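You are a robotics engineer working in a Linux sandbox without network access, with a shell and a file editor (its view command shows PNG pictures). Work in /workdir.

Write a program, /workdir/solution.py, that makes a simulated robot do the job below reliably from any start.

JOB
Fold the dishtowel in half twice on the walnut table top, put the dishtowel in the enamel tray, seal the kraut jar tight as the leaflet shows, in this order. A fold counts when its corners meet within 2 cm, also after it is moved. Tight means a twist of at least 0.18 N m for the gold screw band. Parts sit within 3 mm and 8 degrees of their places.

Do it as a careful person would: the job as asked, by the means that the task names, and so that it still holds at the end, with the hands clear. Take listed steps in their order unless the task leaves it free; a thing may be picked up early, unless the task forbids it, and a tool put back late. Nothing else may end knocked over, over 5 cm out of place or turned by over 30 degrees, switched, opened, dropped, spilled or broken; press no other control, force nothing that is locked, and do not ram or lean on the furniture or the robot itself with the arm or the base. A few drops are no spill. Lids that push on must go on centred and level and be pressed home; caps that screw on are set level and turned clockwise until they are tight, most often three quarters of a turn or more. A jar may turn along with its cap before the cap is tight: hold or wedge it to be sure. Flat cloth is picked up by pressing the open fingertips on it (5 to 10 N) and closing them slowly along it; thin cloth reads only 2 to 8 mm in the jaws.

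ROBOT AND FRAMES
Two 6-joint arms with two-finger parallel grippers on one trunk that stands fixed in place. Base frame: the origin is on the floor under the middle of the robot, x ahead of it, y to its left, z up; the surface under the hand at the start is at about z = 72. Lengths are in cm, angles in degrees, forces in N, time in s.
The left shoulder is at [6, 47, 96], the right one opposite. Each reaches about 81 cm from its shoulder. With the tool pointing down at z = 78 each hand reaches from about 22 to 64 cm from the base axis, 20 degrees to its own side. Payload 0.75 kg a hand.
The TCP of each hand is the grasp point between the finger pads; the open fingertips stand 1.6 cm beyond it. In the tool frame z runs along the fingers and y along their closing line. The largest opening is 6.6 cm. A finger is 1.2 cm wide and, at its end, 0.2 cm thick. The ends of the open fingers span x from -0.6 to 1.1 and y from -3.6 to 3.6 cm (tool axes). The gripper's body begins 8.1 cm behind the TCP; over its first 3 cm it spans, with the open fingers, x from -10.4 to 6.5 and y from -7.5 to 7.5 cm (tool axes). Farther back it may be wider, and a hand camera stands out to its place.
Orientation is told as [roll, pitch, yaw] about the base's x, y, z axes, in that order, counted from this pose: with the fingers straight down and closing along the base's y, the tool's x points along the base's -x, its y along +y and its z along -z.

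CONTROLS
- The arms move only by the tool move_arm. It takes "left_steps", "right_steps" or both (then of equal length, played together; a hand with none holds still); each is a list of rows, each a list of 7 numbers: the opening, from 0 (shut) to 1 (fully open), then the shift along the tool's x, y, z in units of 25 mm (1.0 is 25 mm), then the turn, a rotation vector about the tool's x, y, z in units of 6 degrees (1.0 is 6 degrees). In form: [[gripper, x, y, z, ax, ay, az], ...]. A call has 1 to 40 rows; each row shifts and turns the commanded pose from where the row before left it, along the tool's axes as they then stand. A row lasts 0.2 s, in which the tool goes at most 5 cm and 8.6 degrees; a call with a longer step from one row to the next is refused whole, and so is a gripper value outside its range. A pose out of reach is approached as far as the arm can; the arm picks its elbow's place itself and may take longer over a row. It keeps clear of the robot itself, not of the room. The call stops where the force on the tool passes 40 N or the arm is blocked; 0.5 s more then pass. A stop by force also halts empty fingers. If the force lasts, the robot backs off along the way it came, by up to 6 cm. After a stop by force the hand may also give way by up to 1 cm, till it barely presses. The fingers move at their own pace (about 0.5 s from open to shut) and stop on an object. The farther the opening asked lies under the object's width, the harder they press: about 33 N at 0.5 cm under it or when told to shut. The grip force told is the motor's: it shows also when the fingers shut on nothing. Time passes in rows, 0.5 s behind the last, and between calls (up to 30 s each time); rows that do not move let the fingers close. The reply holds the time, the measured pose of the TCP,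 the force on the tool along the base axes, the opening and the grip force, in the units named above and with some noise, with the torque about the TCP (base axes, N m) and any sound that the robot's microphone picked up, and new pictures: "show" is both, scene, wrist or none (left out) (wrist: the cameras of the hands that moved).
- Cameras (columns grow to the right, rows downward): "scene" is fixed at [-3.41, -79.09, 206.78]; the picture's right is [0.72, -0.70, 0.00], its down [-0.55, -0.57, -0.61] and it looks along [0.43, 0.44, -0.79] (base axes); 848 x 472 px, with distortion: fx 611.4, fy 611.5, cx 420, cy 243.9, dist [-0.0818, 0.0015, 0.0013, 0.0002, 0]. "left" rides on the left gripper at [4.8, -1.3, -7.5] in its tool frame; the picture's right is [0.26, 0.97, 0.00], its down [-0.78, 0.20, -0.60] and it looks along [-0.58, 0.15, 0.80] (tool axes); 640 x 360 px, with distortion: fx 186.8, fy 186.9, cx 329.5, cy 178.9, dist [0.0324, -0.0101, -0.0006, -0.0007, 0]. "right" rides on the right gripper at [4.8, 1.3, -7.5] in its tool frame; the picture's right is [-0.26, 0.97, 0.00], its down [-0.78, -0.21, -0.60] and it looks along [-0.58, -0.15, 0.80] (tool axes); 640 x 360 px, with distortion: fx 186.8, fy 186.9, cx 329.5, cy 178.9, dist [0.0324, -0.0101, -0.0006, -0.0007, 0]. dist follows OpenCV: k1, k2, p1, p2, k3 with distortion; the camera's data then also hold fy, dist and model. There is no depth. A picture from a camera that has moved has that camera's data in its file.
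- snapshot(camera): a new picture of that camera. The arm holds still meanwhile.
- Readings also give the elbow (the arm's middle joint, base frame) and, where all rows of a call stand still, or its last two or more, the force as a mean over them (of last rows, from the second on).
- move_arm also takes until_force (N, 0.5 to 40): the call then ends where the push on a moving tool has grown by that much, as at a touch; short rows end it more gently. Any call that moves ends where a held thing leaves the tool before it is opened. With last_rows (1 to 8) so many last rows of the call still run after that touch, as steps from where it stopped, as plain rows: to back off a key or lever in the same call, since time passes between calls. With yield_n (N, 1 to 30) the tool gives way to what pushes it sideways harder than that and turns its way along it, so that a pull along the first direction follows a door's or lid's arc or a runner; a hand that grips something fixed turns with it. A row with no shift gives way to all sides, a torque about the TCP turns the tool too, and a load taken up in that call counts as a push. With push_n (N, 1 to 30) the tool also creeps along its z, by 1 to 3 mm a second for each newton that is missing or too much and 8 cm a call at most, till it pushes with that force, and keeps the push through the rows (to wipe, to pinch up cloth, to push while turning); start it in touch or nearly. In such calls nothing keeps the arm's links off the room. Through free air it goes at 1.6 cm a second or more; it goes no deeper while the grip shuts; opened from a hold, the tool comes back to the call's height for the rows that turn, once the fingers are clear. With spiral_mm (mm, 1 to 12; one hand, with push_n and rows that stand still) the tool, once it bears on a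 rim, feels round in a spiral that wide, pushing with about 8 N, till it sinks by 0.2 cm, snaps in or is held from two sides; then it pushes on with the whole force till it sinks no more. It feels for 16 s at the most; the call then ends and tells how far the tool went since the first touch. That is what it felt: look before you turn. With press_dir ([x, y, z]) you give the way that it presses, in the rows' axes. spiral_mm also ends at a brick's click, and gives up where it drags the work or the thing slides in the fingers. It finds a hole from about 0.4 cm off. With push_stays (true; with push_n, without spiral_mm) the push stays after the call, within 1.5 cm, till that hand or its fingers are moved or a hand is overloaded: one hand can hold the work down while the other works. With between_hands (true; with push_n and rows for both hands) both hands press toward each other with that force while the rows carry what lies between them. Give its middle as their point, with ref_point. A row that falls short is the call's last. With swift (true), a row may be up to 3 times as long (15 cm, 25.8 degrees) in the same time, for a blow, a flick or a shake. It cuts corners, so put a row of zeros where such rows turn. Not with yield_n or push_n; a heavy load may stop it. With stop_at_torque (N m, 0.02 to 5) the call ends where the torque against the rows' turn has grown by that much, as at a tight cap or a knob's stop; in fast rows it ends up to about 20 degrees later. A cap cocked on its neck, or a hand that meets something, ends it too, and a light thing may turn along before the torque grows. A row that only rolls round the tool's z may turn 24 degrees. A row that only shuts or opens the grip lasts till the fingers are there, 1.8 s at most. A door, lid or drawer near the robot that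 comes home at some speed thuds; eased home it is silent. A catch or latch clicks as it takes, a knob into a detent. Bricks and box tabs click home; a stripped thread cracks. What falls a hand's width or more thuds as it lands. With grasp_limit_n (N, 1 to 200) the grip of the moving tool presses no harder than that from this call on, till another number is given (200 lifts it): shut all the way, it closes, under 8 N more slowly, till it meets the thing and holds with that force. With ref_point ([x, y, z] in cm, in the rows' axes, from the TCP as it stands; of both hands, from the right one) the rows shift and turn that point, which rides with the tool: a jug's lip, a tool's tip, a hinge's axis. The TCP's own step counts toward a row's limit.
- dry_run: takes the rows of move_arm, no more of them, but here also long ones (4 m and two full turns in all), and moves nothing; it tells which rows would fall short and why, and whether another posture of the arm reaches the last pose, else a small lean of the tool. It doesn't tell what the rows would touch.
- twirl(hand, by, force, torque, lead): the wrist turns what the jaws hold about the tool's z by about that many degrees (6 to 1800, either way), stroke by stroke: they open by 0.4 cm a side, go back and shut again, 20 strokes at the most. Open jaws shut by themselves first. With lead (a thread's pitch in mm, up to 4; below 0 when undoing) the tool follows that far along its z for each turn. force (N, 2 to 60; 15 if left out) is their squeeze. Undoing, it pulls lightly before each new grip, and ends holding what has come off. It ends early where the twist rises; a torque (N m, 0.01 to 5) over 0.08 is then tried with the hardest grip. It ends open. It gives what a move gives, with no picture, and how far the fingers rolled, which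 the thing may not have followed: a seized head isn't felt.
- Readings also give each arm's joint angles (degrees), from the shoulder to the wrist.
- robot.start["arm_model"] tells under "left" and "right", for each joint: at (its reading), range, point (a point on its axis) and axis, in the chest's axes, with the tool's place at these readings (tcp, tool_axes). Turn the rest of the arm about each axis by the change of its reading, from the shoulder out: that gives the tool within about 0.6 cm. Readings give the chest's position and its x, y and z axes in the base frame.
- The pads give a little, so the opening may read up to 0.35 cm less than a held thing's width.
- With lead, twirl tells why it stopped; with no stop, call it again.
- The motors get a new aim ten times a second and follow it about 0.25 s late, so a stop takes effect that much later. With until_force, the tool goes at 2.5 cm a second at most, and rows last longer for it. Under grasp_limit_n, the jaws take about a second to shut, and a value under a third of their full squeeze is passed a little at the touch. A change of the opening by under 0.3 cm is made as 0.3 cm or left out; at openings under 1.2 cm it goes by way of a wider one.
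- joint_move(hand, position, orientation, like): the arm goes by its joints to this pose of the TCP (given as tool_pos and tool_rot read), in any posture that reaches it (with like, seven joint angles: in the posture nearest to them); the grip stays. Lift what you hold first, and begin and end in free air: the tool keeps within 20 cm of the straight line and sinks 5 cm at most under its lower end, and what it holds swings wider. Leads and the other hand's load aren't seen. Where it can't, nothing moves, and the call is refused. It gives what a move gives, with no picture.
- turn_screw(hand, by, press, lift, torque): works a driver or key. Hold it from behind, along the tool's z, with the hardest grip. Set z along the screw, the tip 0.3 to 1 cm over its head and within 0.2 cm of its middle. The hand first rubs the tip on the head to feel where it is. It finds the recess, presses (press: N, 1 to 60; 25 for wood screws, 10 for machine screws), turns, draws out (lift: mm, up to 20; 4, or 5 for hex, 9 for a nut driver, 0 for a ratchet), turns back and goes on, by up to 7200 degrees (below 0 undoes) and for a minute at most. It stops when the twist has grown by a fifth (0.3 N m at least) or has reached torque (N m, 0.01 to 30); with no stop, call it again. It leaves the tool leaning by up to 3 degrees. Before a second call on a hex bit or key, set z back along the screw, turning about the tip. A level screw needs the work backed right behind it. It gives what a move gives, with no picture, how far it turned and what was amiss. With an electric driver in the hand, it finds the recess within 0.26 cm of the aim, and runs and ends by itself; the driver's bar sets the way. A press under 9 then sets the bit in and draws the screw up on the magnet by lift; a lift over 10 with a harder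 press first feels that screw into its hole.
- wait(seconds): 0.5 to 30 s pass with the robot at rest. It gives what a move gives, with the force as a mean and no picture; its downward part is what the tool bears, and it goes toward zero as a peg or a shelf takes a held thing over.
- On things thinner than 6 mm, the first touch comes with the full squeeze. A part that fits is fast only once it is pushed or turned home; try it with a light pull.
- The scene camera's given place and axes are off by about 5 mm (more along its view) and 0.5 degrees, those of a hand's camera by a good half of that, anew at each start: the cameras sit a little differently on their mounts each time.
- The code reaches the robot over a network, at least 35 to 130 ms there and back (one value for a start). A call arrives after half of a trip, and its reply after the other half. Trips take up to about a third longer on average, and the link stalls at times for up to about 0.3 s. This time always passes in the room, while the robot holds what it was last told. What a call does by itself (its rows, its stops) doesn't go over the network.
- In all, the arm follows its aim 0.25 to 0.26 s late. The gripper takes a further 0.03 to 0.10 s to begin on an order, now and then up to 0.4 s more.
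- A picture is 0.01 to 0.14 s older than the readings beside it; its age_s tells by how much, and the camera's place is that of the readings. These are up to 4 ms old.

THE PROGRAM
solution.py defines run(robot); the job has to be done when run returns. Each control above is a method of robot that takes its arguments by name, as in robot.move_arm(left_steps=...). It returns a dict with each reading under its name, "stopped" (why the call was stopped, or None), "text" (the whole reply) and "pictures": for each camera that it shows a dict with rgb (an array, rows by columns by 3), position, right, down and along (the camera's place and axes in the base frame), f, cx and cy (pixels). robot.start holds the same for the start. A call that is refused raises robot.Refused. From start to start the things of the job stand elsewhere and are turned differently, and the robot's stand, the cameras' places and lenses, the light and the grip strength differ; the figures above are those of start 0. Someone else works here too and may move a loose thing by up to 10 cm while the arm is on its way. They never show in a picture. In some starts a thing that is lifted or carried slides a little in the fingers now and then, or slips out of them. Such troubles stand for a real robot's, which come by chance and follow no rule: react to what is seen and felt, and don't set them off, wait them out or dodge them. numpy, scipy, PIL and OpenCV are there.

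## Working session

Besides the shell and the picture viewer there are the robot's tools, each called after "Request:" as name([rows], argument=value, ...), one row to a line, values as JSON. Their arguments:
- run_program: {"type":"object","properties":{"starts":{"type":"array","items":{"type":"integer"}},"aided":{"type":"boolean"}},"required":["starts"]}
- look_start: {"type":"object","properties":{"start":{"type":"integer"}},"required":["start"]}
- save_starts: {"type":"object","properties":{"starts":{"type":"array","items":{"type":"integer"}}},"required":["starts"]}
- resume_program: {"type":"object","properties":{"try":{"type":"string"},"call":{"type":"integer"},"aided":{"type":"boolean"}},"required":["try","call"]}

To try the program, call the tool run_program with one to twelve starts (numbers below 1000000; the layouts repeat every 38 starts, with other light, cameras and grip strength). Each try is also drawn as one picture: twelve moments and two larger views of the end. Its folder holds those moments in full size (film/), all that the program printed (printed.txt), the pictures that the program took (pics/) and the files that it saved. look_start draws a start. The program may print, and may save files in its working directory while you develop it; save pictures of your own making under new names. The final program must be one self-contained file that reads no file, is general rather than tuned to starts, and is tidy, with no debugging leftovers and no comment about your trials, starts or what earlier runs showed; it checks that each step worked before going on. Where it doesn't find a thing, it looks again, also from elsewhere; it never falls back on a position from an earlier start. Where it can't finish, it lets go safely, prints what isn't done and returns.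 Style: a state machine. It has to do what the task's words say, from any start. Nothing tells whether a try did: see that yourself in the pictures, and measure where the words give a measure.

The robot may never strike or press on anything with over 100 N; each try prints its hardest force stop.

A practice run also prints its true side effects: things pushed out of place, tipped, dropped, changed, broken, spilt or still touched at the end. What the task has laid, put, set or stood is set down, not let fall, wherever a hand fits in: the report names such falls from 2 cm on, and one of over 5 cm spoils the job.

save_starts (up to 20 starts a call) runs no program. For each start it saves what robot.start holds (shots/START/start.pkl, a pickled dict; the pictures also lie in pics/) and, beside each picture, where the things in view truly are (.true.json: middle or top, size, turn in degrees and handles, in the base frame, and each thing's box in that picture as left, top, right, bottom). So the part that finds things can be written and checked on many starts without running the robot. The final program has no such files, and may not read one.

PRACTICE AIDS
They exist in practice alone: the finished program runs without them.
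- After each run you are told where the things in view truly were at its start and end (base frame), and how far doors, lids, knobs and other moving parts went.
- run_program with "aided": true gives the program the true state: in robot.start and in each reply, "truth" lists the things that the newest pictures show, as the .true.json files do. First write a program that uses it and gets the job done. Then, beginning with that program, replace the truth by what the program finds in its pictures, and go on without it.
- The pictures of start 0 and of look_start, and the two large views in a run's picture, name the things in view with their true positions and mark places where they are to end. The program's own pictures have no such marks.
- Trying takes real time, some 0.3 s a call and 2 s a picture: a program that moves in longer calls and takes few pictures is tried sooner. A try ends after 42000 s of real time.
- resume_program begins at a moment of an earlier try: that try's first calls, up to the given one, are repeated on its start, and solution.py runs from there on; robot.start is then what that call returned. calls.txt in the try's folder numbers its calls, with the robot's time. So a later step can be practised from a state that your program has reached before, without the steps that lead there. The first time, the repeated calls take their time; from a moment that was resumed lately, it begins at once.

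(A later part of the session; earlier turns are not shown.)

```bash
cd /workdir && ls && ls src dev && wc -l src/* dev/*.py && cat src/a_base.py
```

```text
dev
mk.sh
ov.py
ov.txt
ov2.py
pics
runs
shots
solution.py
src
start0
v
dev:
a3.py
cal
cl.py
cm.py
col.py
data.py
e1.py
e2.py
e3.py
e4.py
e5.py
e6.py
fing.py
fr.py
fr2.py
fr3.py
geo.py
harness.py
kin.py
lg.sh
loc0.py
mont.py
ortho.py
ortho2.py
ovl.py
pl.py
recal.py
reg.py
sfm.py
src.py
t.py
tcal.py
tcal2.py
vis0.py
x1.py
x2.py
x3.py
x4.py
x5.py
x6.py
x7.py
xlib.py
y1.py

src:
a_base.py
b_view.py
c_rig.py
d_body.py
   279 src/a_base.py
   260 src/b_view.py
   103 src/c_rig.py
   183 src/d_body.py
    18 dev/a3.py
    72 dev/cl.py
    13 dev/cm.py
    12 dev/col.py
    43 dev/data.py
    16 dev/e1.py
    26 dev/e2.py
    30 dev/e3.py
    28 dev/e4.py
    40 dev/e5.py
    16 dev/e6.py
    15 dev/fing.py
    26 dev/fr.py
    16 dev/fr2.py
    10 dev/fr3.py
    89 dev/geo.py
    43 dev/harness.py
    22 dev/kin.py
    17 dev/loc0.py
    14 dev/mont.py
    17 dev/ortho.py
    11 dev/ortho2.py
    11 dev/ovl.py
    17 dev/pl.py
     6 dev/recal.py
    29 dev/reg.py
    79 dev/sfm.py
     4 dev/src.py
    10 dev/t.py
    14 dev/tcal.py
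    18 dev/tcal2.py
    48 dev/vis0.py
    11 dev/x1.py
    16 dev/x2.py
    21 dev/x3.py
    19 dev/x4.py
    24 dev/x5.py
    29 dev/x6.py
    19 dev/x7.py
    71 dev/xlib.py
    15 dev/y1.py
  1880 total
"""Fold a dishtowel twice, lay it in the tray, and seal the kraut jar with its airlock lid.

Lengths are in cm and angles in degrees. A pose is a pair (position, axes as columns).
"""
import functools
import itertools

import cv2
import numpy as np
from scipy import ndimage, optimize, sparse

X, Y, UP = np.eye(3)
TABLE = 72.0
FINGER = 1.6        # from the TCP to the fingertips
JAWS = 6.6          # largest opening
JOINTS = [0, 1, 3, 4, 5, 6]
POINTING_DOWN = np.diag([-1.0, 1.0, -1.0])
FINGER_SECTIONS = np.array([        # corners of a finger's cross sections, from its inner face
    [[-half, 0, z], [half, 0, z], [half, thick, z], [-half, thick, z]]
    for z, half, thick in ((1.6, 0.62, 0.25), (0, 0.9, 0.8), (-2.8, 1.5, 2.2), (-3.8, 2.2, 4.0), (-8, 2.4, 4.3))])


class Trouble(Exception):
    """A step did not work."""


# ---------------------------------------------------------------- geometry

def norm(v):
    return np.linalg.norm(v, axis=-1)


def unit(v):
    v = np.asarray(v, float)
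    return v / np.maximum(norm(v), 1e-12)[..., None]


def turn(vector):
    """Rotation matrix of a rotation vector."""
    return cv2.Rodrigues(np.radians(np.asarray(vector, float)))[0]


def turn_of(matrix):
    """Rotation vector of a rotation matrix."""
    half = (matrix - matrix.T)[[2, 0, 1], [1, 2, 0]] / 2
    cosine = (np.trace(matrix) - 1) / 2
    if cosine < -0.99:
        return np.degrees(cv2.Rodrigues(np.ascontiguousarray(matrix))[0].ravel())
    return unit(half) * np.degrees(np.arctan2(norm(half), cosine))


def angle(a, b):
    return np.degrees(np.arccos(np.clip(np.sum(unit(a) * unit(b), -1), -1, 1)))


def swing(a, b):
    """The smallest rotation that takes direction a to direction b."""
    return turn(unit(np.cross(a, b)) * angle(a, b))


def bearing(v):
    return np.degrees(np.arctan2(v[1], v[0]))


def toward(heading):
    return turn(UP * heading) @ X


def wrap(degrees, period=360):
    return (degrees + period / 2) % period - period / 2


def at_height(point, z):
    return np.array([point[0], point[1], z], float)


def tool_axes(heading, tilt=0.0, roll=0.0):
    """Fingers down with the camera behind them, then tipped forward along the heading."""
    return turn(UP * heading) @ turn(-Y * tilt) @ turn(X * roll) @ POINTING_DOWN


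def grid(low, high, step, z):
    """Points over a rectangle of the plane at height z, x along the rows and y along the columns."""
    xs, ys = (np.arange(low[k], high[k], step) for k in (0, 1))
    return np.stack(np.meshgrid(xs, ys, [z], indexing="ij"), -1)[:, :, 0]


def cross_matrix(v):
    return np.cross(np.eye(3), v[..., None, :])


# ---------------------------------------------------------------- arms

class Arm:
    """Kinematics of one arm, with its calibration and an estimate of its joints' friction.

    A joint moves only once its command leads it by more than its friction holds. The lead
    needed is the middle of that dead band plus or minus its half width; both are tracked.
    """

    STIFFNESS = np.array([300.0, 300, 300, 60, 60, 60])     # N cm per degree
    HALF_BAND = np.array([0.16, 0.0, 0.45, 0.18, 0.25, 0.16])
    FINE_GAIN = np.array([4.0, 22, 6, 2, 2.5, 1.5])         # lead per degree still to go

    def __init__(self, name, reading):
        self.name = name
        model = reading["arm_model"][name]
        chest = np.round(reading["chest position"], 1)
        self.home = np.array(model["at"])[JOINTS]
        self.limits = np.array(model["range"])[JOINTS]
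        self.pivots = np.array(model["point"])[JOINTS] + chest
        self.hinges = unit(np.array(model["axis"])[JOINTS])
        self.tool = np.array(model["tcp"]) + chest, turn(turn_of(np.array(model["tool_axes"]).T))
        self.shoulder = self.pivots[1]
        self.hand = np.sign(self.hinges[0, 2])          # the arms are mirror images
        self.wrist_length = norm(self.tool[0] - self.pivots[4])
        self.span = norm(self.pivots[2] - self.shoulder) + norm(self.pivots[4] - self.pivots[2])
        self.offsets, self.sag, self.white = np.zeros(6), np.zeros(6), np.ones(3)
        self.band = np.zeros((6, 2))
        self.band_doubt = np.tile(np.diag([0.5, 0.04]) ** 2, (6, 1, 1))
        self.read(reading)
        self.opening = self.width
        self.forget_command()
        camera = reading["pictures"][name]
        position, axes = self.command
        self.mount = (axes.T @ (camera["position"] - position), axes.T @ camera_axes(camera))

    def forward(self, q):
        """Tool pose and Jacobian (per degree) for joint angles q."""
        axes, shift, hinges, pivots = np.eye(3), np.zeros(3), [], []
        for hinge, pivot, change in zip(self.hinges, self.pivots, q - self.home):
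            hinges.append(axes @ hinge)
            pivots.append(axes @ pivot + shift)
            step = turn(hinge * change)
            shift = shift + axes @ (pivot - step @ pivot)
            axes = axes @ step
        position, hinges = axes @ self.tool[0] + shift, np.array(hinges)
        levers = np.radians(np.cross(hinges, position - np.array(pivots)))
        return position, axes @ self.tool[1], np.vstack([levers.T, hinges.T])

    def inverse(self, position, axes, q):
        for _ in range(60):
            p, r, jacobian = self.forward(q)
            error = np.r_[position - p, turn_of(axes @ r.T)]
            if np.abs(error).max() < 1e-3:
                break
            step = np.linalg.solve(jacobian.T @ jacobian + 1e-5 * np.eye(6), jacobian.T @ error)
            q = q + step * min(1, 15 / np.abs(step).max())
        return q

    def levers(self, q):
        """Lever of the hand's weight about each joint."""
        _, axes, jacobian = self.forward(q)
        return -np.degrees(jacobian[2]) + np.cross(jacobian[3:].T, 11 * axes[:, 2])[:, 2]

    def true_pose(self, q):
        return self.forward(q + self.offsets + self.sag * self.levers(q))[:2]

    def joints_for(self, position, axes, near=None):
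        """Joint readings at which the tool truly has this pose."""
        if near is None:
            near = np.array([0.0, 15, 90, 0, 70, 0])
            near[0] = self.hand * bearing(position - self.wrist_length * axes[:, 2] - self.shoulder)
            upright = swing(axes[:, 2], -UP) @ axes
            near[5] = wrap(near[0] - self.hand * bearing(-upright[:, 0]))
        q = self.inverse(position, axes, near + self.offsets) - self.offsets
        return q - self.sag * self.levers(q)

    def reaches(self, position, axes, spare=1.5):
        if norm(position - self.wrist_length * axes[:, 2] - self.shoulder) > self.span - spare:
            return False
        q = self.joints_for(position, axes)
        return bool(np.all((q > self.limits[:, 0] + 4) & (q < self.limits[:, 1] - 4))
                    and norm(self.true_pose(q)[0] - position) < 0.1)

    @property
    def pose(self):
        return self.true_pose(self.q)

    def camera_pose(self, q):
        position, axes = self.true_pose(q)
        return position + axes @ self.mount[0], axes @ self.mount[1]

    def read(self, reading):
        """Take the joint angles, refined by the tool's pose, whose position has finer digits."""
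        roll, pitch, yaw = reading[self.name + "_tool_rot"]
        q = np.array(reading[self.name + "_joint angles"])[JOINTS]
        position, axes, jacobian = self.forward(q)
        error = np.r_[reading[self.name + "_tool_pos"] - position, turn_of(tool_axes(yaw, -pitch, roll) @ axes.T)]
        weighted = jacobian.T * [25, 25, 25, 1, 1, 1]
        self.q = q + np.linalg.solve(weighted @ jacobian + np.eye(6), weighted @ error)
        self.width = reading[self.name + "_gripper_width"]
        self.force = np.array(reading.get(self.name + "_mean force", reading[self.name + "_wrist_force"]))
        self.torque = np.array(reading[self.name + "_wrist_torque"])

    def forget_command(self):
        """The robot has made the measured pose its commanded one."""
        self.aim = self.q.copy()
        self.command = self.forward(self.aim)[:2]
        self.goal, self.push = self.pose, np.zeros(3)
        self.band[:, 0] = 0
        self.band_doubt[:, 0, :] = self.band_doubt[:, :, 0] = 0
        self.band_doubt[:, 0, 0] = 0.3 ** 2

    def dead_band(self, q):
        load = max(self.levers(q)[1], 10)
        middle = self.band[:, 0] + [0, 0.4 - 0.026 * load, 0.05, 0, -0.05, 0]
        half = self.band[:, 1] + self.HALF_BAND + [0, 0.026 * load, 0, 0, 0, 0]
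        return middle, np.maximum(half, 0.03)

    def learn_friction(self, before):
        """Kalman update of the dead bands after a move through free air."""
        middle, half = self.dead_band(self.q)
        travel = min(norm(self.q - before), 40)
        self.band_doubt += np.diag([0.04 + 0.008 * travel, 0.001 * travel]) ** 2
        for j in np.flatnonzero(np.abs(self.stroke) > 0.25):
            row = np.array([1, np.sign(self.stroke[j])])
            surprise = self.farthest[j] - self.q[j] - row[1] * half[j] - middle[j]
            gain = self.band_doubt[j] @ row / (row @ self.band_doubt[j] @ row + 0.08 ** 2)
            self.band[j] += gain * surprise
            self.band_doubt[j] -= np.outer(gain, row @ self.band_doubt[j])
        self.band[:, 0] += 0.5 * (np.abs(self.stroke) <= 0.25) * np.clip(self.wanted - self.q, -0.15, 0.15)

    def error(self):
        """How far the fingers are from their goal."""
        (p0, r0), (p1, r1) = self.pose, self.goal
        return norm(p1 - p0) + 2 * np.radians(norm(turn_of(r0.T @ r1)))

    def split_turn(self, pose):
        """The turn from the goal to a pose, as a swing and a spin that the wrist's range allows."""
        whole, spin = self.goal[1].T @ pose[1], 0.0
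        if norm(turn_of(whole)) > 45:
            spin = self.hand * (self.joints_for(*pose)[5] - self.joints_for(*self.goal)[5])
        return turn_of(whole @ turn(-UP * spin)), spin

    def turn_to(self, pose):
        rest, spin = self.split_turn(pose)
        return norm(rest + UP * spin)

    def path(self, pose, count):
        """Poses on the straight way from the goal to a pose, which becomes the goal."""
        (p0, r0), (p1, r1) = self.goal, pose
        rest, spin = self.split_turn(pose)
        self.goal = np.array(p1, float), r1
        return [(p0 + (p1 - p0) * t, r0 @ turn(rest * t) @ turn(UP * spin * t))
                for t in np.arange(1, count + 1) / count]

    def row_toward(self, aim, opening):
        """The longest allowed row toward these joint angles."""
        self.aim = aim
        position, axes, _ = self.forward(aim)
        shift = self.command[1].T @ (position - self.command[0])
        spin = turn_of(self.command[1].T @ axes)
        share = 1 / max(1, norm(shift) / 4.9, norm(spin) / 8.5)
        self.arrived = share == 1
        self.command = self.command[0] + self.command[1] @ shift * share, self.command[1] @ turn(spin * share)
        return [float(np.clip(opening / JAWS, 0, 1)), *(shift * share / 2.5).tolist(), *(spin * share / 6).tolist()]

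    def rows(self, poses, openings, pushes):
        """Rows that lead each joint by its friction, and by what makes the tool push as asked."""
        rows, q = [], self.q
        self.wanted, self.stroke = self.q, np.zeros(6)
        for pose, opening, push in zip(poses, openings, pushes):
            q = self.joints_for(*pose, q)
            step = q - self.wanted
            self.stroke = np.where(step * self.stroke < -1e-4, 0, self.stroke) + step
            self.wanted = q
            middle, half = self.dead_band(q)
            lead = middle + half * np.tanh(self.FINE_GAIN * self.stroke / half)
            lead += np.degrees(self.forward(q)[2][:3].T @ push) / self.STIFFNESS
            rows.append(self.row_toward(q + lead, opening))
        while not self.arrived:
            rows.append(self.row_toward(self.aim, self.opening))
        self.farthest = self.aim
        return rows

    def resting_row(self):
        """A row that takes the lead off the joints, which would else creep on."""
        return self.row_toward(self.wanted + self.dead_band(self.wanted)[0], self.opening)
```

```bash
cd /workdir && cat src/b_view.py
```

```text
# ---------------------------------------------------------------- pictures and calibration

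COLOURS = {
    "weight": (120, 140, 178), "gasket": (215, 92, 45), "lid": (222, 220, 214), "band": (190, 155, 55),
    "bung": (30, 29, 29), "chamber": (168, 200, 226), "bell": (55, 135, 72), "cap": (210, 48, 42),
    "jar": (118, 136, 104), "board": (212, 175, 118), "towel": (55, 112, 116), "wood": (104, 70, 56),
}


@functools.cache
def colour_table():
    """For every colour, the chances of the materials, each seen in shade, light and glare."""
    def tone(rgb):
        level = np.log(rgb + 14.0)
        return np.stack([(level[..., 0] - level[..., 1]) / 0.06, (level[..., 2] - level[..., 1]) / 0.05,
                         level.mean(-1) / 0.16], -1).astype(np.float32)

    cube = tone(np.indices((52, 52, 52)).reshape(3, -1).T * 5 + 2)
    table = []
    for name, colour in COLOURS.items():
        glares = {"bung": (0, 0.01, 0.03), "wood": (0, 0.02, 0.05, 0.12, 0.3, 0.7)}.get(name, (0, 0.01, 0.04, 0.12, 0.3))
        looks = [np.minimum(gain * (np.divide(colour, 255) ** 2.2 * light + glare), 1) ** (1 / 2.2) * 255
                 for gain in (0.6, 1, 1.8, 3) for light in (0.2, 0.5, 1) for glare in glares]
        chance = sum((1 + np.sum((cube - look) ** 2, 1) / 4) ** -4 for look in tone(np.array(looks)))
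        table.append(chance / len(looks) * (3 if name == "wood" else 1))
    return dict(zip(COLOURS, (table / (np.sum(table, 0) + 1e-5)).reshape(-1, 52, 52, 52).astype(np.float32)))


def camera_axes(picture):
    u, _, vt = np.linalg.svd(np.array([picture["right"], picture["down"], picture["along"]]).T)
    return u @ vt


class View:
    """A picture with the true pose of its camera."""

    def __init__(self, picture, arm=None):
        self.rgb = np.ascontiguousarray(picture["rgb"])
        self.size = np.array(self.rgb.shape[1::-1])
        self.lens = np.array([[picture["f"], 0, picture["cx"]],
                              [0, picture.get("fy", picture["f"]), picture["cy"]], [0, 0, 1.0]])
        self.distortion = np.array(picture.get("dist", np.zeros(5)), float)
        self.eye, self.axes = np.array(picture["position"], float), camera_axes(picture)
        self.arm = arm
        self.open = np.ones(self.rgb.shape[:2], np.uint8)       # where no finger is in the way
        if arm:
            self.q, self.width = arm.q.copy(), arm.width
            self.locate()

    def locate(self):
        self.tool = self.arm.true_pose(self.q)
        self.eye, self.axes = self.arm.camera_pose(self.q)
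        self.open[:] = 1
        for side in (1, -1):
            corners = (FINGER_SECTIONS + Y * self.width / 2) * [1, side, 1] @ self.tool[1].T + self.tool[0]
            for piece in zip(corners, corners[1:]):
                outline = np.clip(self.project(np.vstack(piece)), -3000, 3000).astype(np.int32)
                cv2.fillConvexPoly(self.open, cv2.convexHull(outline), 0)
        self.open = cv2.erode(self.open, np.ones((5, 5), np.uint8))

    def project(self, points):
        local = (points - self.eye) @ self.axes
        depth = np.maximum(local[..., 2], 0.1 * norm(local) + 1e-6)
        x, y = local[..., 0] / depth, local[..., 1] / depth
        k1, k2, p1, p2, k3 = self.distortion
        r = np.minimum(x * x + y * y, 4.5)
        radial = 1 + r * (k1 + r * (k2 + r * k3))
        bent = np.stack([x * radial + 2 * p1 * x * y + p2 * (r + 2 * x * x),
                         y * radial + 2 * p2 * x * y + p1 * (r + 2 * y * y)], -1)
        return bent * np.diag(self.lens)[:2] + self.lens[:2, 2]

    def rays(self, pixels):
        pixels = np.asarray(pixels, float)
        flat = cv2.undistortPointsIter(pixels.reshape(-1, 1, 2), self.lens, self.distortion,
                                       None, None, (3, 20, 1e-6)).reshape(pixels.shape)
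        return unit(np.concatenate([flat, np.ones_like(flat[..., :1])], -1) @ self.axes.T)

    def on_plane(self, pixels, z):
        rays = self.rays(pixels)
        return self.eye + rays * (z - self.eye[2]) / np.minimum(rays[..., 2:], -1e-3)

    def shows(self, pixels, margin=2):
        column, row = np.moveaxis(np.clip(pixels, 0, self.size - 1).astype(int), -1, 0)
        return np.all((pixels > margin) & (pixels < self.size - 1 - margin), -1) & (self.open[row, column] > 0)

    def tones(self):
        """The picture with its shadows lifted, for finding edges."""
        return 255 * (cv2.GaussianBlur(self.rgb.astype(np.float32), (0, 0), 0.6) / 255) ** 0.7

    def slopes(self):
        """The structure tensor of the tones."""
        dx, dy = (cv2.Sobel(self.tones, -1, k, 1 - k) / 8 for k in (1, 0))
        return np.stack([(a * b).sum(-1) for a, b in ((dx, dx), (dx, dy), (dy, dy))], -1)

    def normals(self, points, tangents):
        pixels = self.project(points)
        return pixels, unit(self.project(points + 0.01 * tangents) - pixels)[..., ::-1] * [-1, 1]

    def edginess(self, pixels, normals):
        """From 0 to 1, how clear an edge with this normal is at each pixel."""
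        xx, xy, yy = np.moveaxis(self.sample(pixels, self.slopes), -1, 0)
        across = xx * normals[..., 0] ** 2 + 2 * xy * normals[..., 0] * normals[..., 1] + yy * normals[..., 1] ** 2
        strength = np.maximum(np.sqrt(np.maximum(across, 0)) - 1.5 * np.sqrt(np.maximum(xx + yy - across, 0)), 0)
        return strength / (strength + 5)

    def nearest_edges(self, pixels, normals, reach):
        """How far along its normal the nearest clear edge lies from each pixel, and its weight."""
        steps = np.arange(-reach - 1, reach + 1.01, 0.5)
        lines = pixels[:, None] + steps[:, None] * normals[:, None]
        profile = sum(self.sample(lines + side * normals[:, None, ::-1] * [-1, 1], self.tones) for side in (-1, 0, 1))
        slope = norm(profile[:, 2:] - profile[:, :-2]) / 3
        before, here, after = slope[:, :-2], slope[:, 1:-1], slope[:, 2:]
        merit = (here > before) * (here >= after) * np.sqrt(here) * np.exp(-0.5 * (steps[2:-2] / reach) ** 2)
        best = np.arange(len(pixels)), merit.argmax(1)
        bend = np.minimum(before[best] - 2 * here[best] + after[best], -1e-6)
        offset = steps[2:-2][best[1]] + np.clip(0.25 * (before[best] - after[best]) / bend, -0.5, 0.5)
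        return offset, (merit[best] > 0) * np.clip((here[best] - 2) / 15, 0, 1)

    def shades(self):
        balanced = cv2.GaussianBlur(self.rgb, (0, 0), 0.8) / self.arm.white
        return tuple(np.moveaxis(np.minimum(balanced / 5, 51).astype(np.uint8), -1, 0))

    def likeness(self, material):
        return colour_table()[material][self.shades]

    def sample(self, pixels, image=None):
        image = np.asarray(self.rgb if image is None else image, np.float32)
        grid = pixels.astype(np.float32).reshape(len(pixels), -1, 2)
        values = cv2.remap(image, grid, None, cv2.INTER_LINEAR, borderMode=cv2.BORDER_REPLICATE)
        return values.reshape(pixels.shape[:-1] + image.shape[2:])


def balance_white(arm, views):
    """The grey fingers tell the camera's colour cast."""
    pixels = np.vstack([view.rgb[view.open == 0][::7] for view in views if view.arm is arm]).astype(float)
    pixels = pixels[(pixels.min(1) > 40) & (pixels.max(1) < 235)]
    cast = np.median(pixels / pixels[:, 1:2], 0) / [1.01, 1, 0.98]
    arm.white = cast / cast.max()


def from_above(views, points, material):
    """How much the views agree that the points are of this material, and how well they are seen."""
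    total, seen = np.zeros((2,) + points.shape[:-1])
    for view in views:
        pixels, reach = view.project(points), view.eye - points
        weight = view.shows(pixels) * np.maximum(unit(reach)[..., 2], 0) ** 2 * 20 / norm(reach)
        total += weight * view.sample(pixels, view.likeness(material))
        seen += weight
    return total / (seen + 1e-3), seen


def feature_tracks(views):
    """Features seen in three or more views, as arrays of view, feature, ray in camera axes and colour."""
    sift = cv2.SIFT_create(1500, 3, 0.012, 15)
    pixels, looks, rays = [], [], []
    for view in views:
        grey = (255 * (cv2.cvtColor(view.rgb, cv2.COLOR_RGB2GRAY) / 255) ** 0.6).astype(np.uint8)
        keys, look = sift.detectAndCompute(grey, None)
        pixels.append(np.array([key.pt for key in keys]) - 0.25)
        looks.append(np.sqrt(look / look.sum(1, keepdims=True)))
        rays.append(view.rays(pixels[-1]))
    local = [ray @ view.axes for ray, view in zip(rays, views)]
    first = np.cumsum([0] + [len(p) for p in pixels])
    links = []
    for a, b in zip(*np.tril_indices(len(views), -1)):
        if views[a].axes[:, 2] @ views[b].axes[:, 2] < 0.3:
            continue
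        likeness = looks[a] @ looks[b].T
        i, j = np.arange(len(likeness)), likeness.argmax(1)
        best, keep = likeness[i, j], likeness.argmax(0)[j] == i
        likeness[i, j] = 0
        keep &= 1 - best < 0.7 * (1 - likeness.max(1))
        keep &= norm(pixels[a] - pixels[b][j]) > 3
        epipolar = np.cross(rays[a], unit(views[b].eye - views[a].eye))
        keep &= np.abs(np.sum(unit(epipolar) * rays[b][j], 1)) < 0.2
        i, j = i[keep], j[keep]
        if len(i) < 14:
            continue
        _, agree = cv2.findEssentialMat(local[a][i, :2] / local[a][i, 2:], local[b][j, :2] / local[b][j, 2:],
                                        np.eye(3), cv2.RANSAC, 0.999, 0.005)
        if agree is not None and np.count_nonzero(agree) >= 12:
            links.append(np.c_[i + first[a], j + first[b]][agree.ravel() > 0])
    if not links:
        raise Trouble("the hand cameras see nothing to calibrate on")
    graph = sparse.coo_matrix((np.ones(sum(map(len, links))), tuple(np.vstack(links).T)), (first[-1],) * 2)
    label = sparse.csgraph.connected_components(graph, directed=False)[1]
    keep = np.bincount(label)[label] >= 3
    seen_in = np.repeat(np.arange(len(views)), np.diff(first))
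    colours = np.vstack([view.sample(p, cv2.blur(view.rgb, (5, 5))) for view, p in zip(views, pixels)])
    return seen_in[keep], np.unique(label[keep], return_inverse=True)[1], np.vstack(local)[keep], colours[keep]


def calibrate(arms, views):
    """Fit joint offsets, sag and camera mounts by bundle adjustment; returns the features that agree with it."""
    seen_in, feature, local, colours = feature_tracks(views)
    mounts = [arm.mount for arm in arms]
    expected = np.tile(np.r_[np.zeros(12), 0.003, 0.002, 0.03], len(arms))
    spread = np.tile(np.r_[1, 1, 1, 2.5, 2.5, 2.5, [0.35] * 6, 0.001, 0.001, 0.01], len(arms))

    def cameras(values):
        for arm, mount, v in zip(arms, mounts, values.reshape(len(arms), -1)):
            arm.offsets, arm.sag = v[:6], np.array([0, v[12], v[13], v[14], v[14], 0])
            arm.mount = mount[0] + v[6:9], turn(v[9:12]) @ mount[1]
        poses = [view.arm.camera_pose(view.q) for view in views]
        return np.array([p[0] for p in poses]), np.array([p[1] for p in poses])

    def summed(terms, index):
        total = np.zeros((index.max() + 1,) + terms.shape[1:])
        np.add.at(total, index, terms)
        return total

    red, green, blue = summed(colours, feature).T
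    wood, cloth = (red > 1.2 * green) & (red < 2.2 * green) & (green < 1.5 * blue), green > 1.6 * red
    values = expected.copy()
    eyes, axes = cameras(values)
    rays = np.einsum("nij,nj->ni", axes[seen_in], local)
    across = np.eye(3) * 1.0003 - rays[:, :, None] * rays[:, None]
    points = np.linalg.solve(summed(across, feature),
                             summed(across @ (eyes[seen_in] + 60 * rays)[..., None], feature))[..., 0]
    for step in range(45):
        if step % 5 == 0:
            moves = []
            for nudge in np.eye(len(values)) * 1e-3:
                e, a = cameras(values + nudge)
                moves.append(np.c_[e - eyes, np.radians([turn_of(r) for r in a @ axes.transpose(0, 2, 1)])])
            moves = np.stack(moves, -1) / 1e-3
        rays = np.einsum("nij,nj->ni", axes[seen_in], local)
        reach = points[feature] - eyes[seen_in]
        miss = unit(reach) - rays
        scale = max(0.002, 0.06 * 0.87 ** step)
        weight = (1 / (1 + (norm(miss) / scale) ** 2) ** 2 / 0.004 ** 2)[:, None, None]
        by_point = (np.eye(3) - unit(reach)[:, :, None] * unit(reach)[:, None]) / norm(reach)[:, None, None]
        by_value = np.concatenate([-by_point, cross_matrix(rays)], 2) @ moves[seen_in]
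        normal = summed(weight * by_point @ by_point, feature)
        normal += np.eye(3) / (0.3 * norm(points - eyes.mean(0)))[:, None, None] ** 2
        pull = summed(weight * by_point @ miss[..., None], feature)
        if step >= 25:
            height = points[:, 2] - TABLE - 0.2 * cloth
            on_table = (wood | cloth) / 0.1 ** 2 / (1 + (height / max(0.15, 0.6 * 0.9 ** (step - 25))) ** 2) ** 2
            normal[:, 2, 2] += on_table
            pull[:, 2, 0] += on_table * height
        coupling, inverse = summed(weight * by_point @ by_value, feature), np.linalg.inv(normal)
        weighted, eliminated = (weight * by_value).reshape(-1, len(values)), (inverse @ coupling)
        system = (weighted.T @ by_value.reshape(weighted.shape) + np.diag(spread ** -2.0)
                  - coupling.reshape(-1, len(values)).T @ eliminated.reshape(-1, len(values)))
        slope = (weighted.T @ miss.ravel() + (values - expected) / spread ** 2
                 - eliminated.reshape(-1, len(values)).T @ pull.ravel())
        change = -np.linalg.solve(system, slope)
        points -= (inverse @ pull)[..., 0] + eliminated @ change
        values = values + change
        eyes, axes = cameras(values)
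    for view in views:
        view.locate()
    calibrate.debug = values, points, np.linalg.inv(system), len(miss) #DEV
    return points[(summed(1.0 * (norm(miss) < 0.004), feature) >= 3) & (np.trace(inverse, 0, 1, 2) < 1)]
```

```bash
cd /workdir && cat src/c_rig.py && cat src/d_body.py
```

```text
# ---------------------------------------------------------------- moving

class Rig:
    """The robot, moved in true poses."""

    def __init__(self, robot):
        self.robot = robot
        self.left, self.right = self.arms = [Arm(name, robot.start) for name in ("left", "right")]
        self.stopped = None

    def call(self, control, **arguments):
        reply = getattr(self.robot, control)(**arguments)
        if "left_tool_pos" in reply:
            for arm in self.arms:
                arm.read(reply)
        return reply

    def look(self, arm):
        return View(self.call("snapshot", camera=arm.name)["pictures"][arm.name], arm)

    def move(self, plans, speed=14.0, free=True, still=0, **options):
        """Lead each arm in plans through its list of poses, all in step. Returns the reply.

        A pose may carry two more items: the opening to arrive with, and the force to push with.
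        With free set the hands are taken to touch nothing, so that their lag tells of friction.
        """
        tracks = {arm: ([], [], []) for arm in plans}
        for stage in zip(*plans.values()):
            count = int(max(1, *(max(np.ceil(norm(way[0] - arm.goal[0]) / (0.2 * speed)),
                                     np.ceil(arm.turn_to(way[:2]) / min(6.5, 0.5 * speed + 1)))
                                 for arm, way in zip(plans, stage))))
            for arm, way in zip(plans, stage):
                opening = arm.opening if len(way) < 3 or way[2] is None else way[2]
                push = way[3] if len(way) > 3 else np.zeros(3)
                poses, openings, pushes = tracks[arm]
                poses.extend(arm.path(way[:2], count))
                openings.extend(np.linspace(arm.opening, opening, count + 1)[1:])
                pushes.extend(np.linspace(arm.push, push, count + 1)[1:])
                arm.opening, arm.push = opening, push
        before = {arm: arm.q for arm in plans}
        rows = {arm: arm.rows(*track) for arm, track in tracks.items()}
        total = max(map(len, rows.values())) + still
        for arm, listed in rows.items():
            listed.extend([[listed[-1][0]] + [0] * 6] * (total - len(listed)))
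            if free and still:
                listed.append(arm.resting_row())
        total += bool(free and still)
        show = options.pop("show", None)
        for part in np.array_split(np.arange(total), -(-total // 40)):
            if show and part[-1] == total - 1:
                options["show"] = show
            steps = {arm.name + "_steps": [listed[i] for i in part] for arm, listed in rows.items()}
            reply = self.call("move_arm", **steps, **options)
            self.stopped = reply["stopped"] or next((key for key in reply if "out of reach" in key), None)
            if self.stopped:
                break
        for arm in plans:
            if self.stopped:
                arm.forget_command()
            elif free:
                arm.learn_friction(before[arm])
        return reply

    def grip(self, arms, *openings, **options):
        """Take the fingers through these openings while the hands stay as they are."""
        for arm in arms:
            arm.opening = openings[-1]
        rows = [[float(opening / JAWS)] + [0] * 6 for opening in openings]
        reply = self.call("move_arm", **{arm.name + "_steps": rows for arm in arms}, **options)
        self.stopped = reply["stopped"]
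        if self.stopped:
            for arm in arms:
                arm.forget_command()
        return reply

    def settle(self, arms, within=0.05, tries=6):
        """Correct the hands until they are at their goals. Returns the largest error left."""
        for attempt in range(tries + 1):
            errors = [arm.error() for arm in arms]
            off = [arm for arm, error in zip(arms, errors) if error > within]
            if not off or attempt == tries:
                return max(errors)
            self.move({arm: [arm.goal] for arm in off}, still=1)


CALIBRATION_POSES = [       # of the left hand: x, y, z, heading, tilt, roll
    (33, 16, 98, -25, 15, 0), (38, 15, 91, -40, 15, 10), (46, 16, 89, -50, 5, -10), (48, 20, 90, -10, 5, -14),
    (42, 22, 95, 0, 25, 0), (32, 24, 91, 15, 10, 14), (29, 34, 97, 5, 28, 0), (32, 42, 90, -15, 5, -14),
    (38, 48, 96, -30, 25, 8), (48, 46, 90, -65, 8, 14), (52, 38, 92, -40, 15, -8), (46, 36, 102, -5, 25, 0),
    (44, 32, 90, 35, 5, 0), (38, 28, 100, -20, 5, 0),
]


def survey(rig):
    """Take both hand cameras round the table and return their views."""
    views = []
    for x, y, z, heading, tilt, roll in CALIBRATION_POSES:
        reply = rig.move({arm: [(np.array([x, side * y, z]), tool_axes(side * heading, tilt, side * roll), JAWS)]
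                          for arm, side in ((rig.left, 1), (rig.right, -1))}, still=1, show="wrist")
        views += [View(reply["pictures"][arm.name], arm) for arm in rig.arms if arm.name in reply["pictures"]]
    return views


# ---------------------------------------------------------------- the jar and its parts

SHAPES = {      # rings of inner radius, outer radius, bottom and top
    "jar": ((0, 4.05, 0.3, 8.6), (1.89, 2.55, 9.9, 11.2), (1.89, 2.07, 11.2, 11.5)),
    "weight": ((0, 1.78, 0, 0.74), (0, 0.475, 0.74, 2.0)),
    "gasket": ((2.13, 2.55, 0, 0.4),),
    "lid": ((0.67, 1.8, 0, 0.5), (0.67, 2.55, 0.5, 0.9), (0.67, 1.19, 0.9, 2.0)),
    "band": ((2.6, 2.88, 0, 1.7), (1.7, 2.88, 1.7, 1.9)),
    "bung": ((0.42, 0.63, 0, 1.0), (0.42, 1.1, 1.0, 1.9)),
    "chamber": ((0, 0.37, 0, 1.4), (0, 1.6, 1.4, 1.6), (1.34, 1.6, 1.6, 5.1), (0, 0.41, 1.6, 4.5)),
    "bell": ((0.78, 0.95, 0, 2.9), (0, 0.95, 2.9, 3.05)),
    "cap": ((1.64, 1.9, 0, 1.35), (0, 1.9, 1.35, 1.58)),
}
PARTS = list(SHAPES)[1:]        # in the leaflet's order
LEANS = {"jar": (), "gasket": (), "weight": (135,), "lid": (125, 180), "bung": (65, 90, 180), "chamber": (20, 90, 180)}


@functools.cache
def outline_samples(name):
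    """Rows of radius, height, angle, side (of a contour; 0 on a circle) and length."""
    rings = SHAPES[name]
    circles = [(r, z) for ring in rings for r in ring[:2] for z in ring[2:] if r]
    rows = []
    for r, z in (circle for circle in circles if circles.count(circle) == 1):
        count = int(16 + 16 * r)
        rows += [(r, z, 2 * np.pi * k / count, 0, 2 * np.pi * r / count) for k in range(count)]
    for _, r, bottom, top in rings:
        count = int(np.ceil((top - bottom) / 0.3))
        rows += [(r, bottom + (top - bottom) * (k + 0.5) / count, 0, side, (top - bottom) / count)
                 for k in range(count) for side in (1, -1)]
    return np.array(rows)


class Body:
    """One of the round things, at a pose given by its foot and its axis."""

    def __init__(self, name, foot, axis=UP):
        self.name, self.foot, self.axis = name, np.array(foot, float), unit(axis)
        self.rings = np.array(SHAPES[name])
        self.radius, self.height = self.rings[:, 1].max(), self.rings[:, 3].max()
        self.middle = self.at(self.height / 2)
        self.lean = angle(self.axis, UP)
        self.merit = 0.0

    def at(self, height):
        return self.foot + self.axis * height

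    def moved(self, shift, rotation=np.eye(3)):
        """The body turned about its middle and shifted."""
        axis = rotation @ self.axis
        return Body(self.name, self.middle + shift - axis * self.height / 2, axis)

    def bottom(self):
        heights = self.rings[:, 2:] * self.axis[2] - self.rings[:, 1:2] * norm(self.axis[:2])
        return self.foot[2] + heights.min()

    def resting(self, z):
        return self.moved(UP * (z - self.bottom()))

    def circle(self, radius, height, count=12):
        angles = np.linspace(0, 2 * np.pi, count, endpoint=False)
        return self.at(height) + radius * np.c_[np.cos(angles), np.sin(angles), 0 * angles] @ swing(UP, self.axis).T

    def hides(self, points, eye):
        rays = unit(eye - points)
        start = points + 0.09 * rays - self.foot
        height, climb = start @ self.axis, rays @ self.axis + 1e-9
        start, rays = start - height[:, None] * self.axis, rays - climb[:, None] * self.axis
        nearest = -np.sum(start * rays, 1) / (np.sum(rays * rays, 1) + 1e-9)
        hidden = np.zeros(len(points), bool)
        for inner, outer, bottom, top in self.rings:
            enter, leave = np.sort([(bottom + 0.03 - height) / climb, (top - 0.03 - height) / climb], 0)
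            enter = np.maximum(enter, 0)
            least, first, last = (norm(start + t[:, None] * rays) for t in (np.clip(nearest, enter, leave), enter, leave))
            hidden |= (leave > enter) & (least < outer - 0.03) & (np.maximum(first, last) > inner + 0.03)
        return hidden

    def edges(self, view, others):
        """Points, tangents and lengths of the edges that a view should show."""
        radius, height, phase, side, length = outline_samples(self.name).T
        toward_eye = np.cross(self.axis, np.cross(view.eye - self.foot, self.axis))
        front, beside = unit(toward_eye), unit(np.cross(self.axis, toward_eye))
        phase = (phase + side * np.arccos(np.minimum(radius / norm(toward_eye), 1)))[:, None]
        points = self.at(height[:, None]) + radius[:, None] * (np.cos(phase) * front + np.sin(phase) * beside)
        tangents = np.where(side[:, None] != 0, self.axis, np.cos(phase) * beside - np.sin(phase) * front)
        seen = view.shows(view.project(points)) & ((side == 0) | (radius < norm(toward_eye)))
        for body in [self] + self.behind(view, others):
            seen &= ~body.hides(points, view.eye)
        return points[seen], tangents[seen], length[seen]

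    def behind(self, view, others):
        """The other bodies that may be in the way."""
        sight = unit(self.middle - view.eye)
        return [other for other in others if other.name != self.name
                and norm(np.cross(other.middle - view.eye, sight)) < self.size() + other.size()]

    def size(self):
        return np.hypot(self.radius, self.height / 2)

    def best_views(self, views, others, count=4):
        worth = [self.edges(view, others)[2].sum() / norm(view.eye - self.middle) ** 1.5 for view in views]
        return [views[k] for k in np.argsort(worth)[::-1][:count] if worth[k] > 0.3 * max(worth)]

    def merits(self, views, others, shifts=np.zeros((1, 3))):
        """How well the edges and the colour agree with the views, for each of these shifts."""
        inner = np.vstack([self.circle((a + b) / 2, (c + d) / 2) for a, b, c, d in self.rings])
        total = np.zeros(len(shifts))
        for view in views:
            points, tangents, length = self.edges(view, others)
            if len(points) < 8:
                continue
            pixels, normals = view.normals(points, tangents)
            drift = (view.project(self.middle + shifts) - view.project(self.middle))[:, None]
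            length = length * norm(np.cross(tangents, unit(points - view.eye)))
            total += (view.edginess(pixels + drift, normals) - 0.2) @ length / (0.6 * length.sum() + 4 * self.size())
            pixels = view.project(inner)
            total += 0.4 * (view.sample(pixels + drift, view.likeness(self.name)) * view.shows(pixels)).mean(1)
        return total / max(len(views), 1)

    def aligned(self, views, others, span=1.2):
        """The body slid sideways to where it agrees best."""
        shifts = grid((-span, -span), (span + 0.01, span + 0.01), 0.15, 0).reshape(-1, 3)
        merits = self.merits(views, others, shifts)
        body = self.moved(shifts[merits.argmax()])
        body.merit = merits.max()
        return body

    def fitted(self, views, others, slack, reaches=(4, 3, 2, 2, 1.5, 1.5), frame=np.eye(3)):
        """The body fitted to the edges in the views; slack is the doubt in shift and turn along the frame's axes."""
        body, change = self, np.zeros(6)
        for reach in reaches:
            system = np.diag(np.asarray(slack, float) ** -2)
            slope = -system @ change
            for view in views:
                points, tangents, length = body.edges(view, others)
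                if len(points) < 8:
                    continue
                pixels, normals = view.normals(points, tangents)
                offset, weight = view.nearest_edges(pixels, normals, reach)
                pull = np.stack([np.sum((view.project(points + 0.01 * axis) - pixels) * normals, 1) / 0.01
                                 for axis in frame.T], 1)
                rows = np.c_[pull, np.radians(np.cross((points - body.middle) @ frame, pull))]
                weight *= 3 * length / (1 + (offset / (0.4 * reach)) ** 2) ** 2
                system += rows.T * weight @ rows
                slope += rows.T @ (weight * offset)
            change = change + np.linalg.solve(system, slope)
            body = self.moved(frame @ change[:3], turn(frame @ change[3:]))
        body.merit = body.merits(views, others)[0]
        return body


def likely_spots(name, views, low, high, count):
    """Places where the views show a patch of a body's colour and size."""
    body = Body(name, np.zeros(3))
    z = TABLE + {"gasket": 2.6, "chamber": 2.2, "jar": 6}.get(name, 0.6 * body.height)
    points = grid(low, high, 0.25, z)
    likeness, seen = from_above(views, points, name)
    distance = norm(grid((-6, -6), (6.01, 6.01), 0.25, 0))
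    inside = (distance < body.radius - 0.1) & (distance > body.rings[-1, 0] * (name in ("gasket", "band")))
    around = (distance > body.radius + 0.4) & (distance < body.radius + 1.5)
    contrast = cv2.filter2D(likeness, -1, inside / inside.sum() - around / around.sum()) * np.minimum(seen / 0.3, 1)
    peaks = (contrast == ndimage.maximum_filter(contrast, 11)) & (contrast > 0.03)
    return points[peaks][np.argsort(-contrast[peaks])[:count]]


def identify(name, spot, views, others):
    """The pose of a body near a spot that agrees best with the views."""
    floors = {"gasket": (0, 2.2), "jar": (0,)}.get(name, (0, 1.0))
    leans = [(0, 0)] + [(lean, heading) for lean in LEANS.get(name, (90, 180))
                        for heading in range(0, 360, 360 if lean == 180 else 30)]
    guesses = [Body(name, spot, turn(np.cross(UP, toward(heading)) * lean) @ UP) for lean, heading in leans]
    guesses = [guess.moved(spot - guess.middle).resting(TABLE + floor) for guess in guesses
               for floor in (floors if guess.lean < 30 else floors[:1])]
    views = guesses[0].best_views(views, others)
    guesses = sorted((guess.aligned(views, others) for guess in guesses), key=lambda guess: -guess.merit)
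    level = [guess for guess in guesses if guess.lean in (0, 180)]
    fits = [guess.fitted(views, others, (1, 1, 0.2, 0.3, 0.3, 1)) for guess in level[:2]]
    for guess in [guess for guess in guesses if guess not in level][:3]:
        fits.append(guess.fitted(views, others, (1, 1, 0.2, 4, 4, 15)))
        fits[-1].merit -= 0.03
    return max(fits, key=lambda fit: fit.merit)
```

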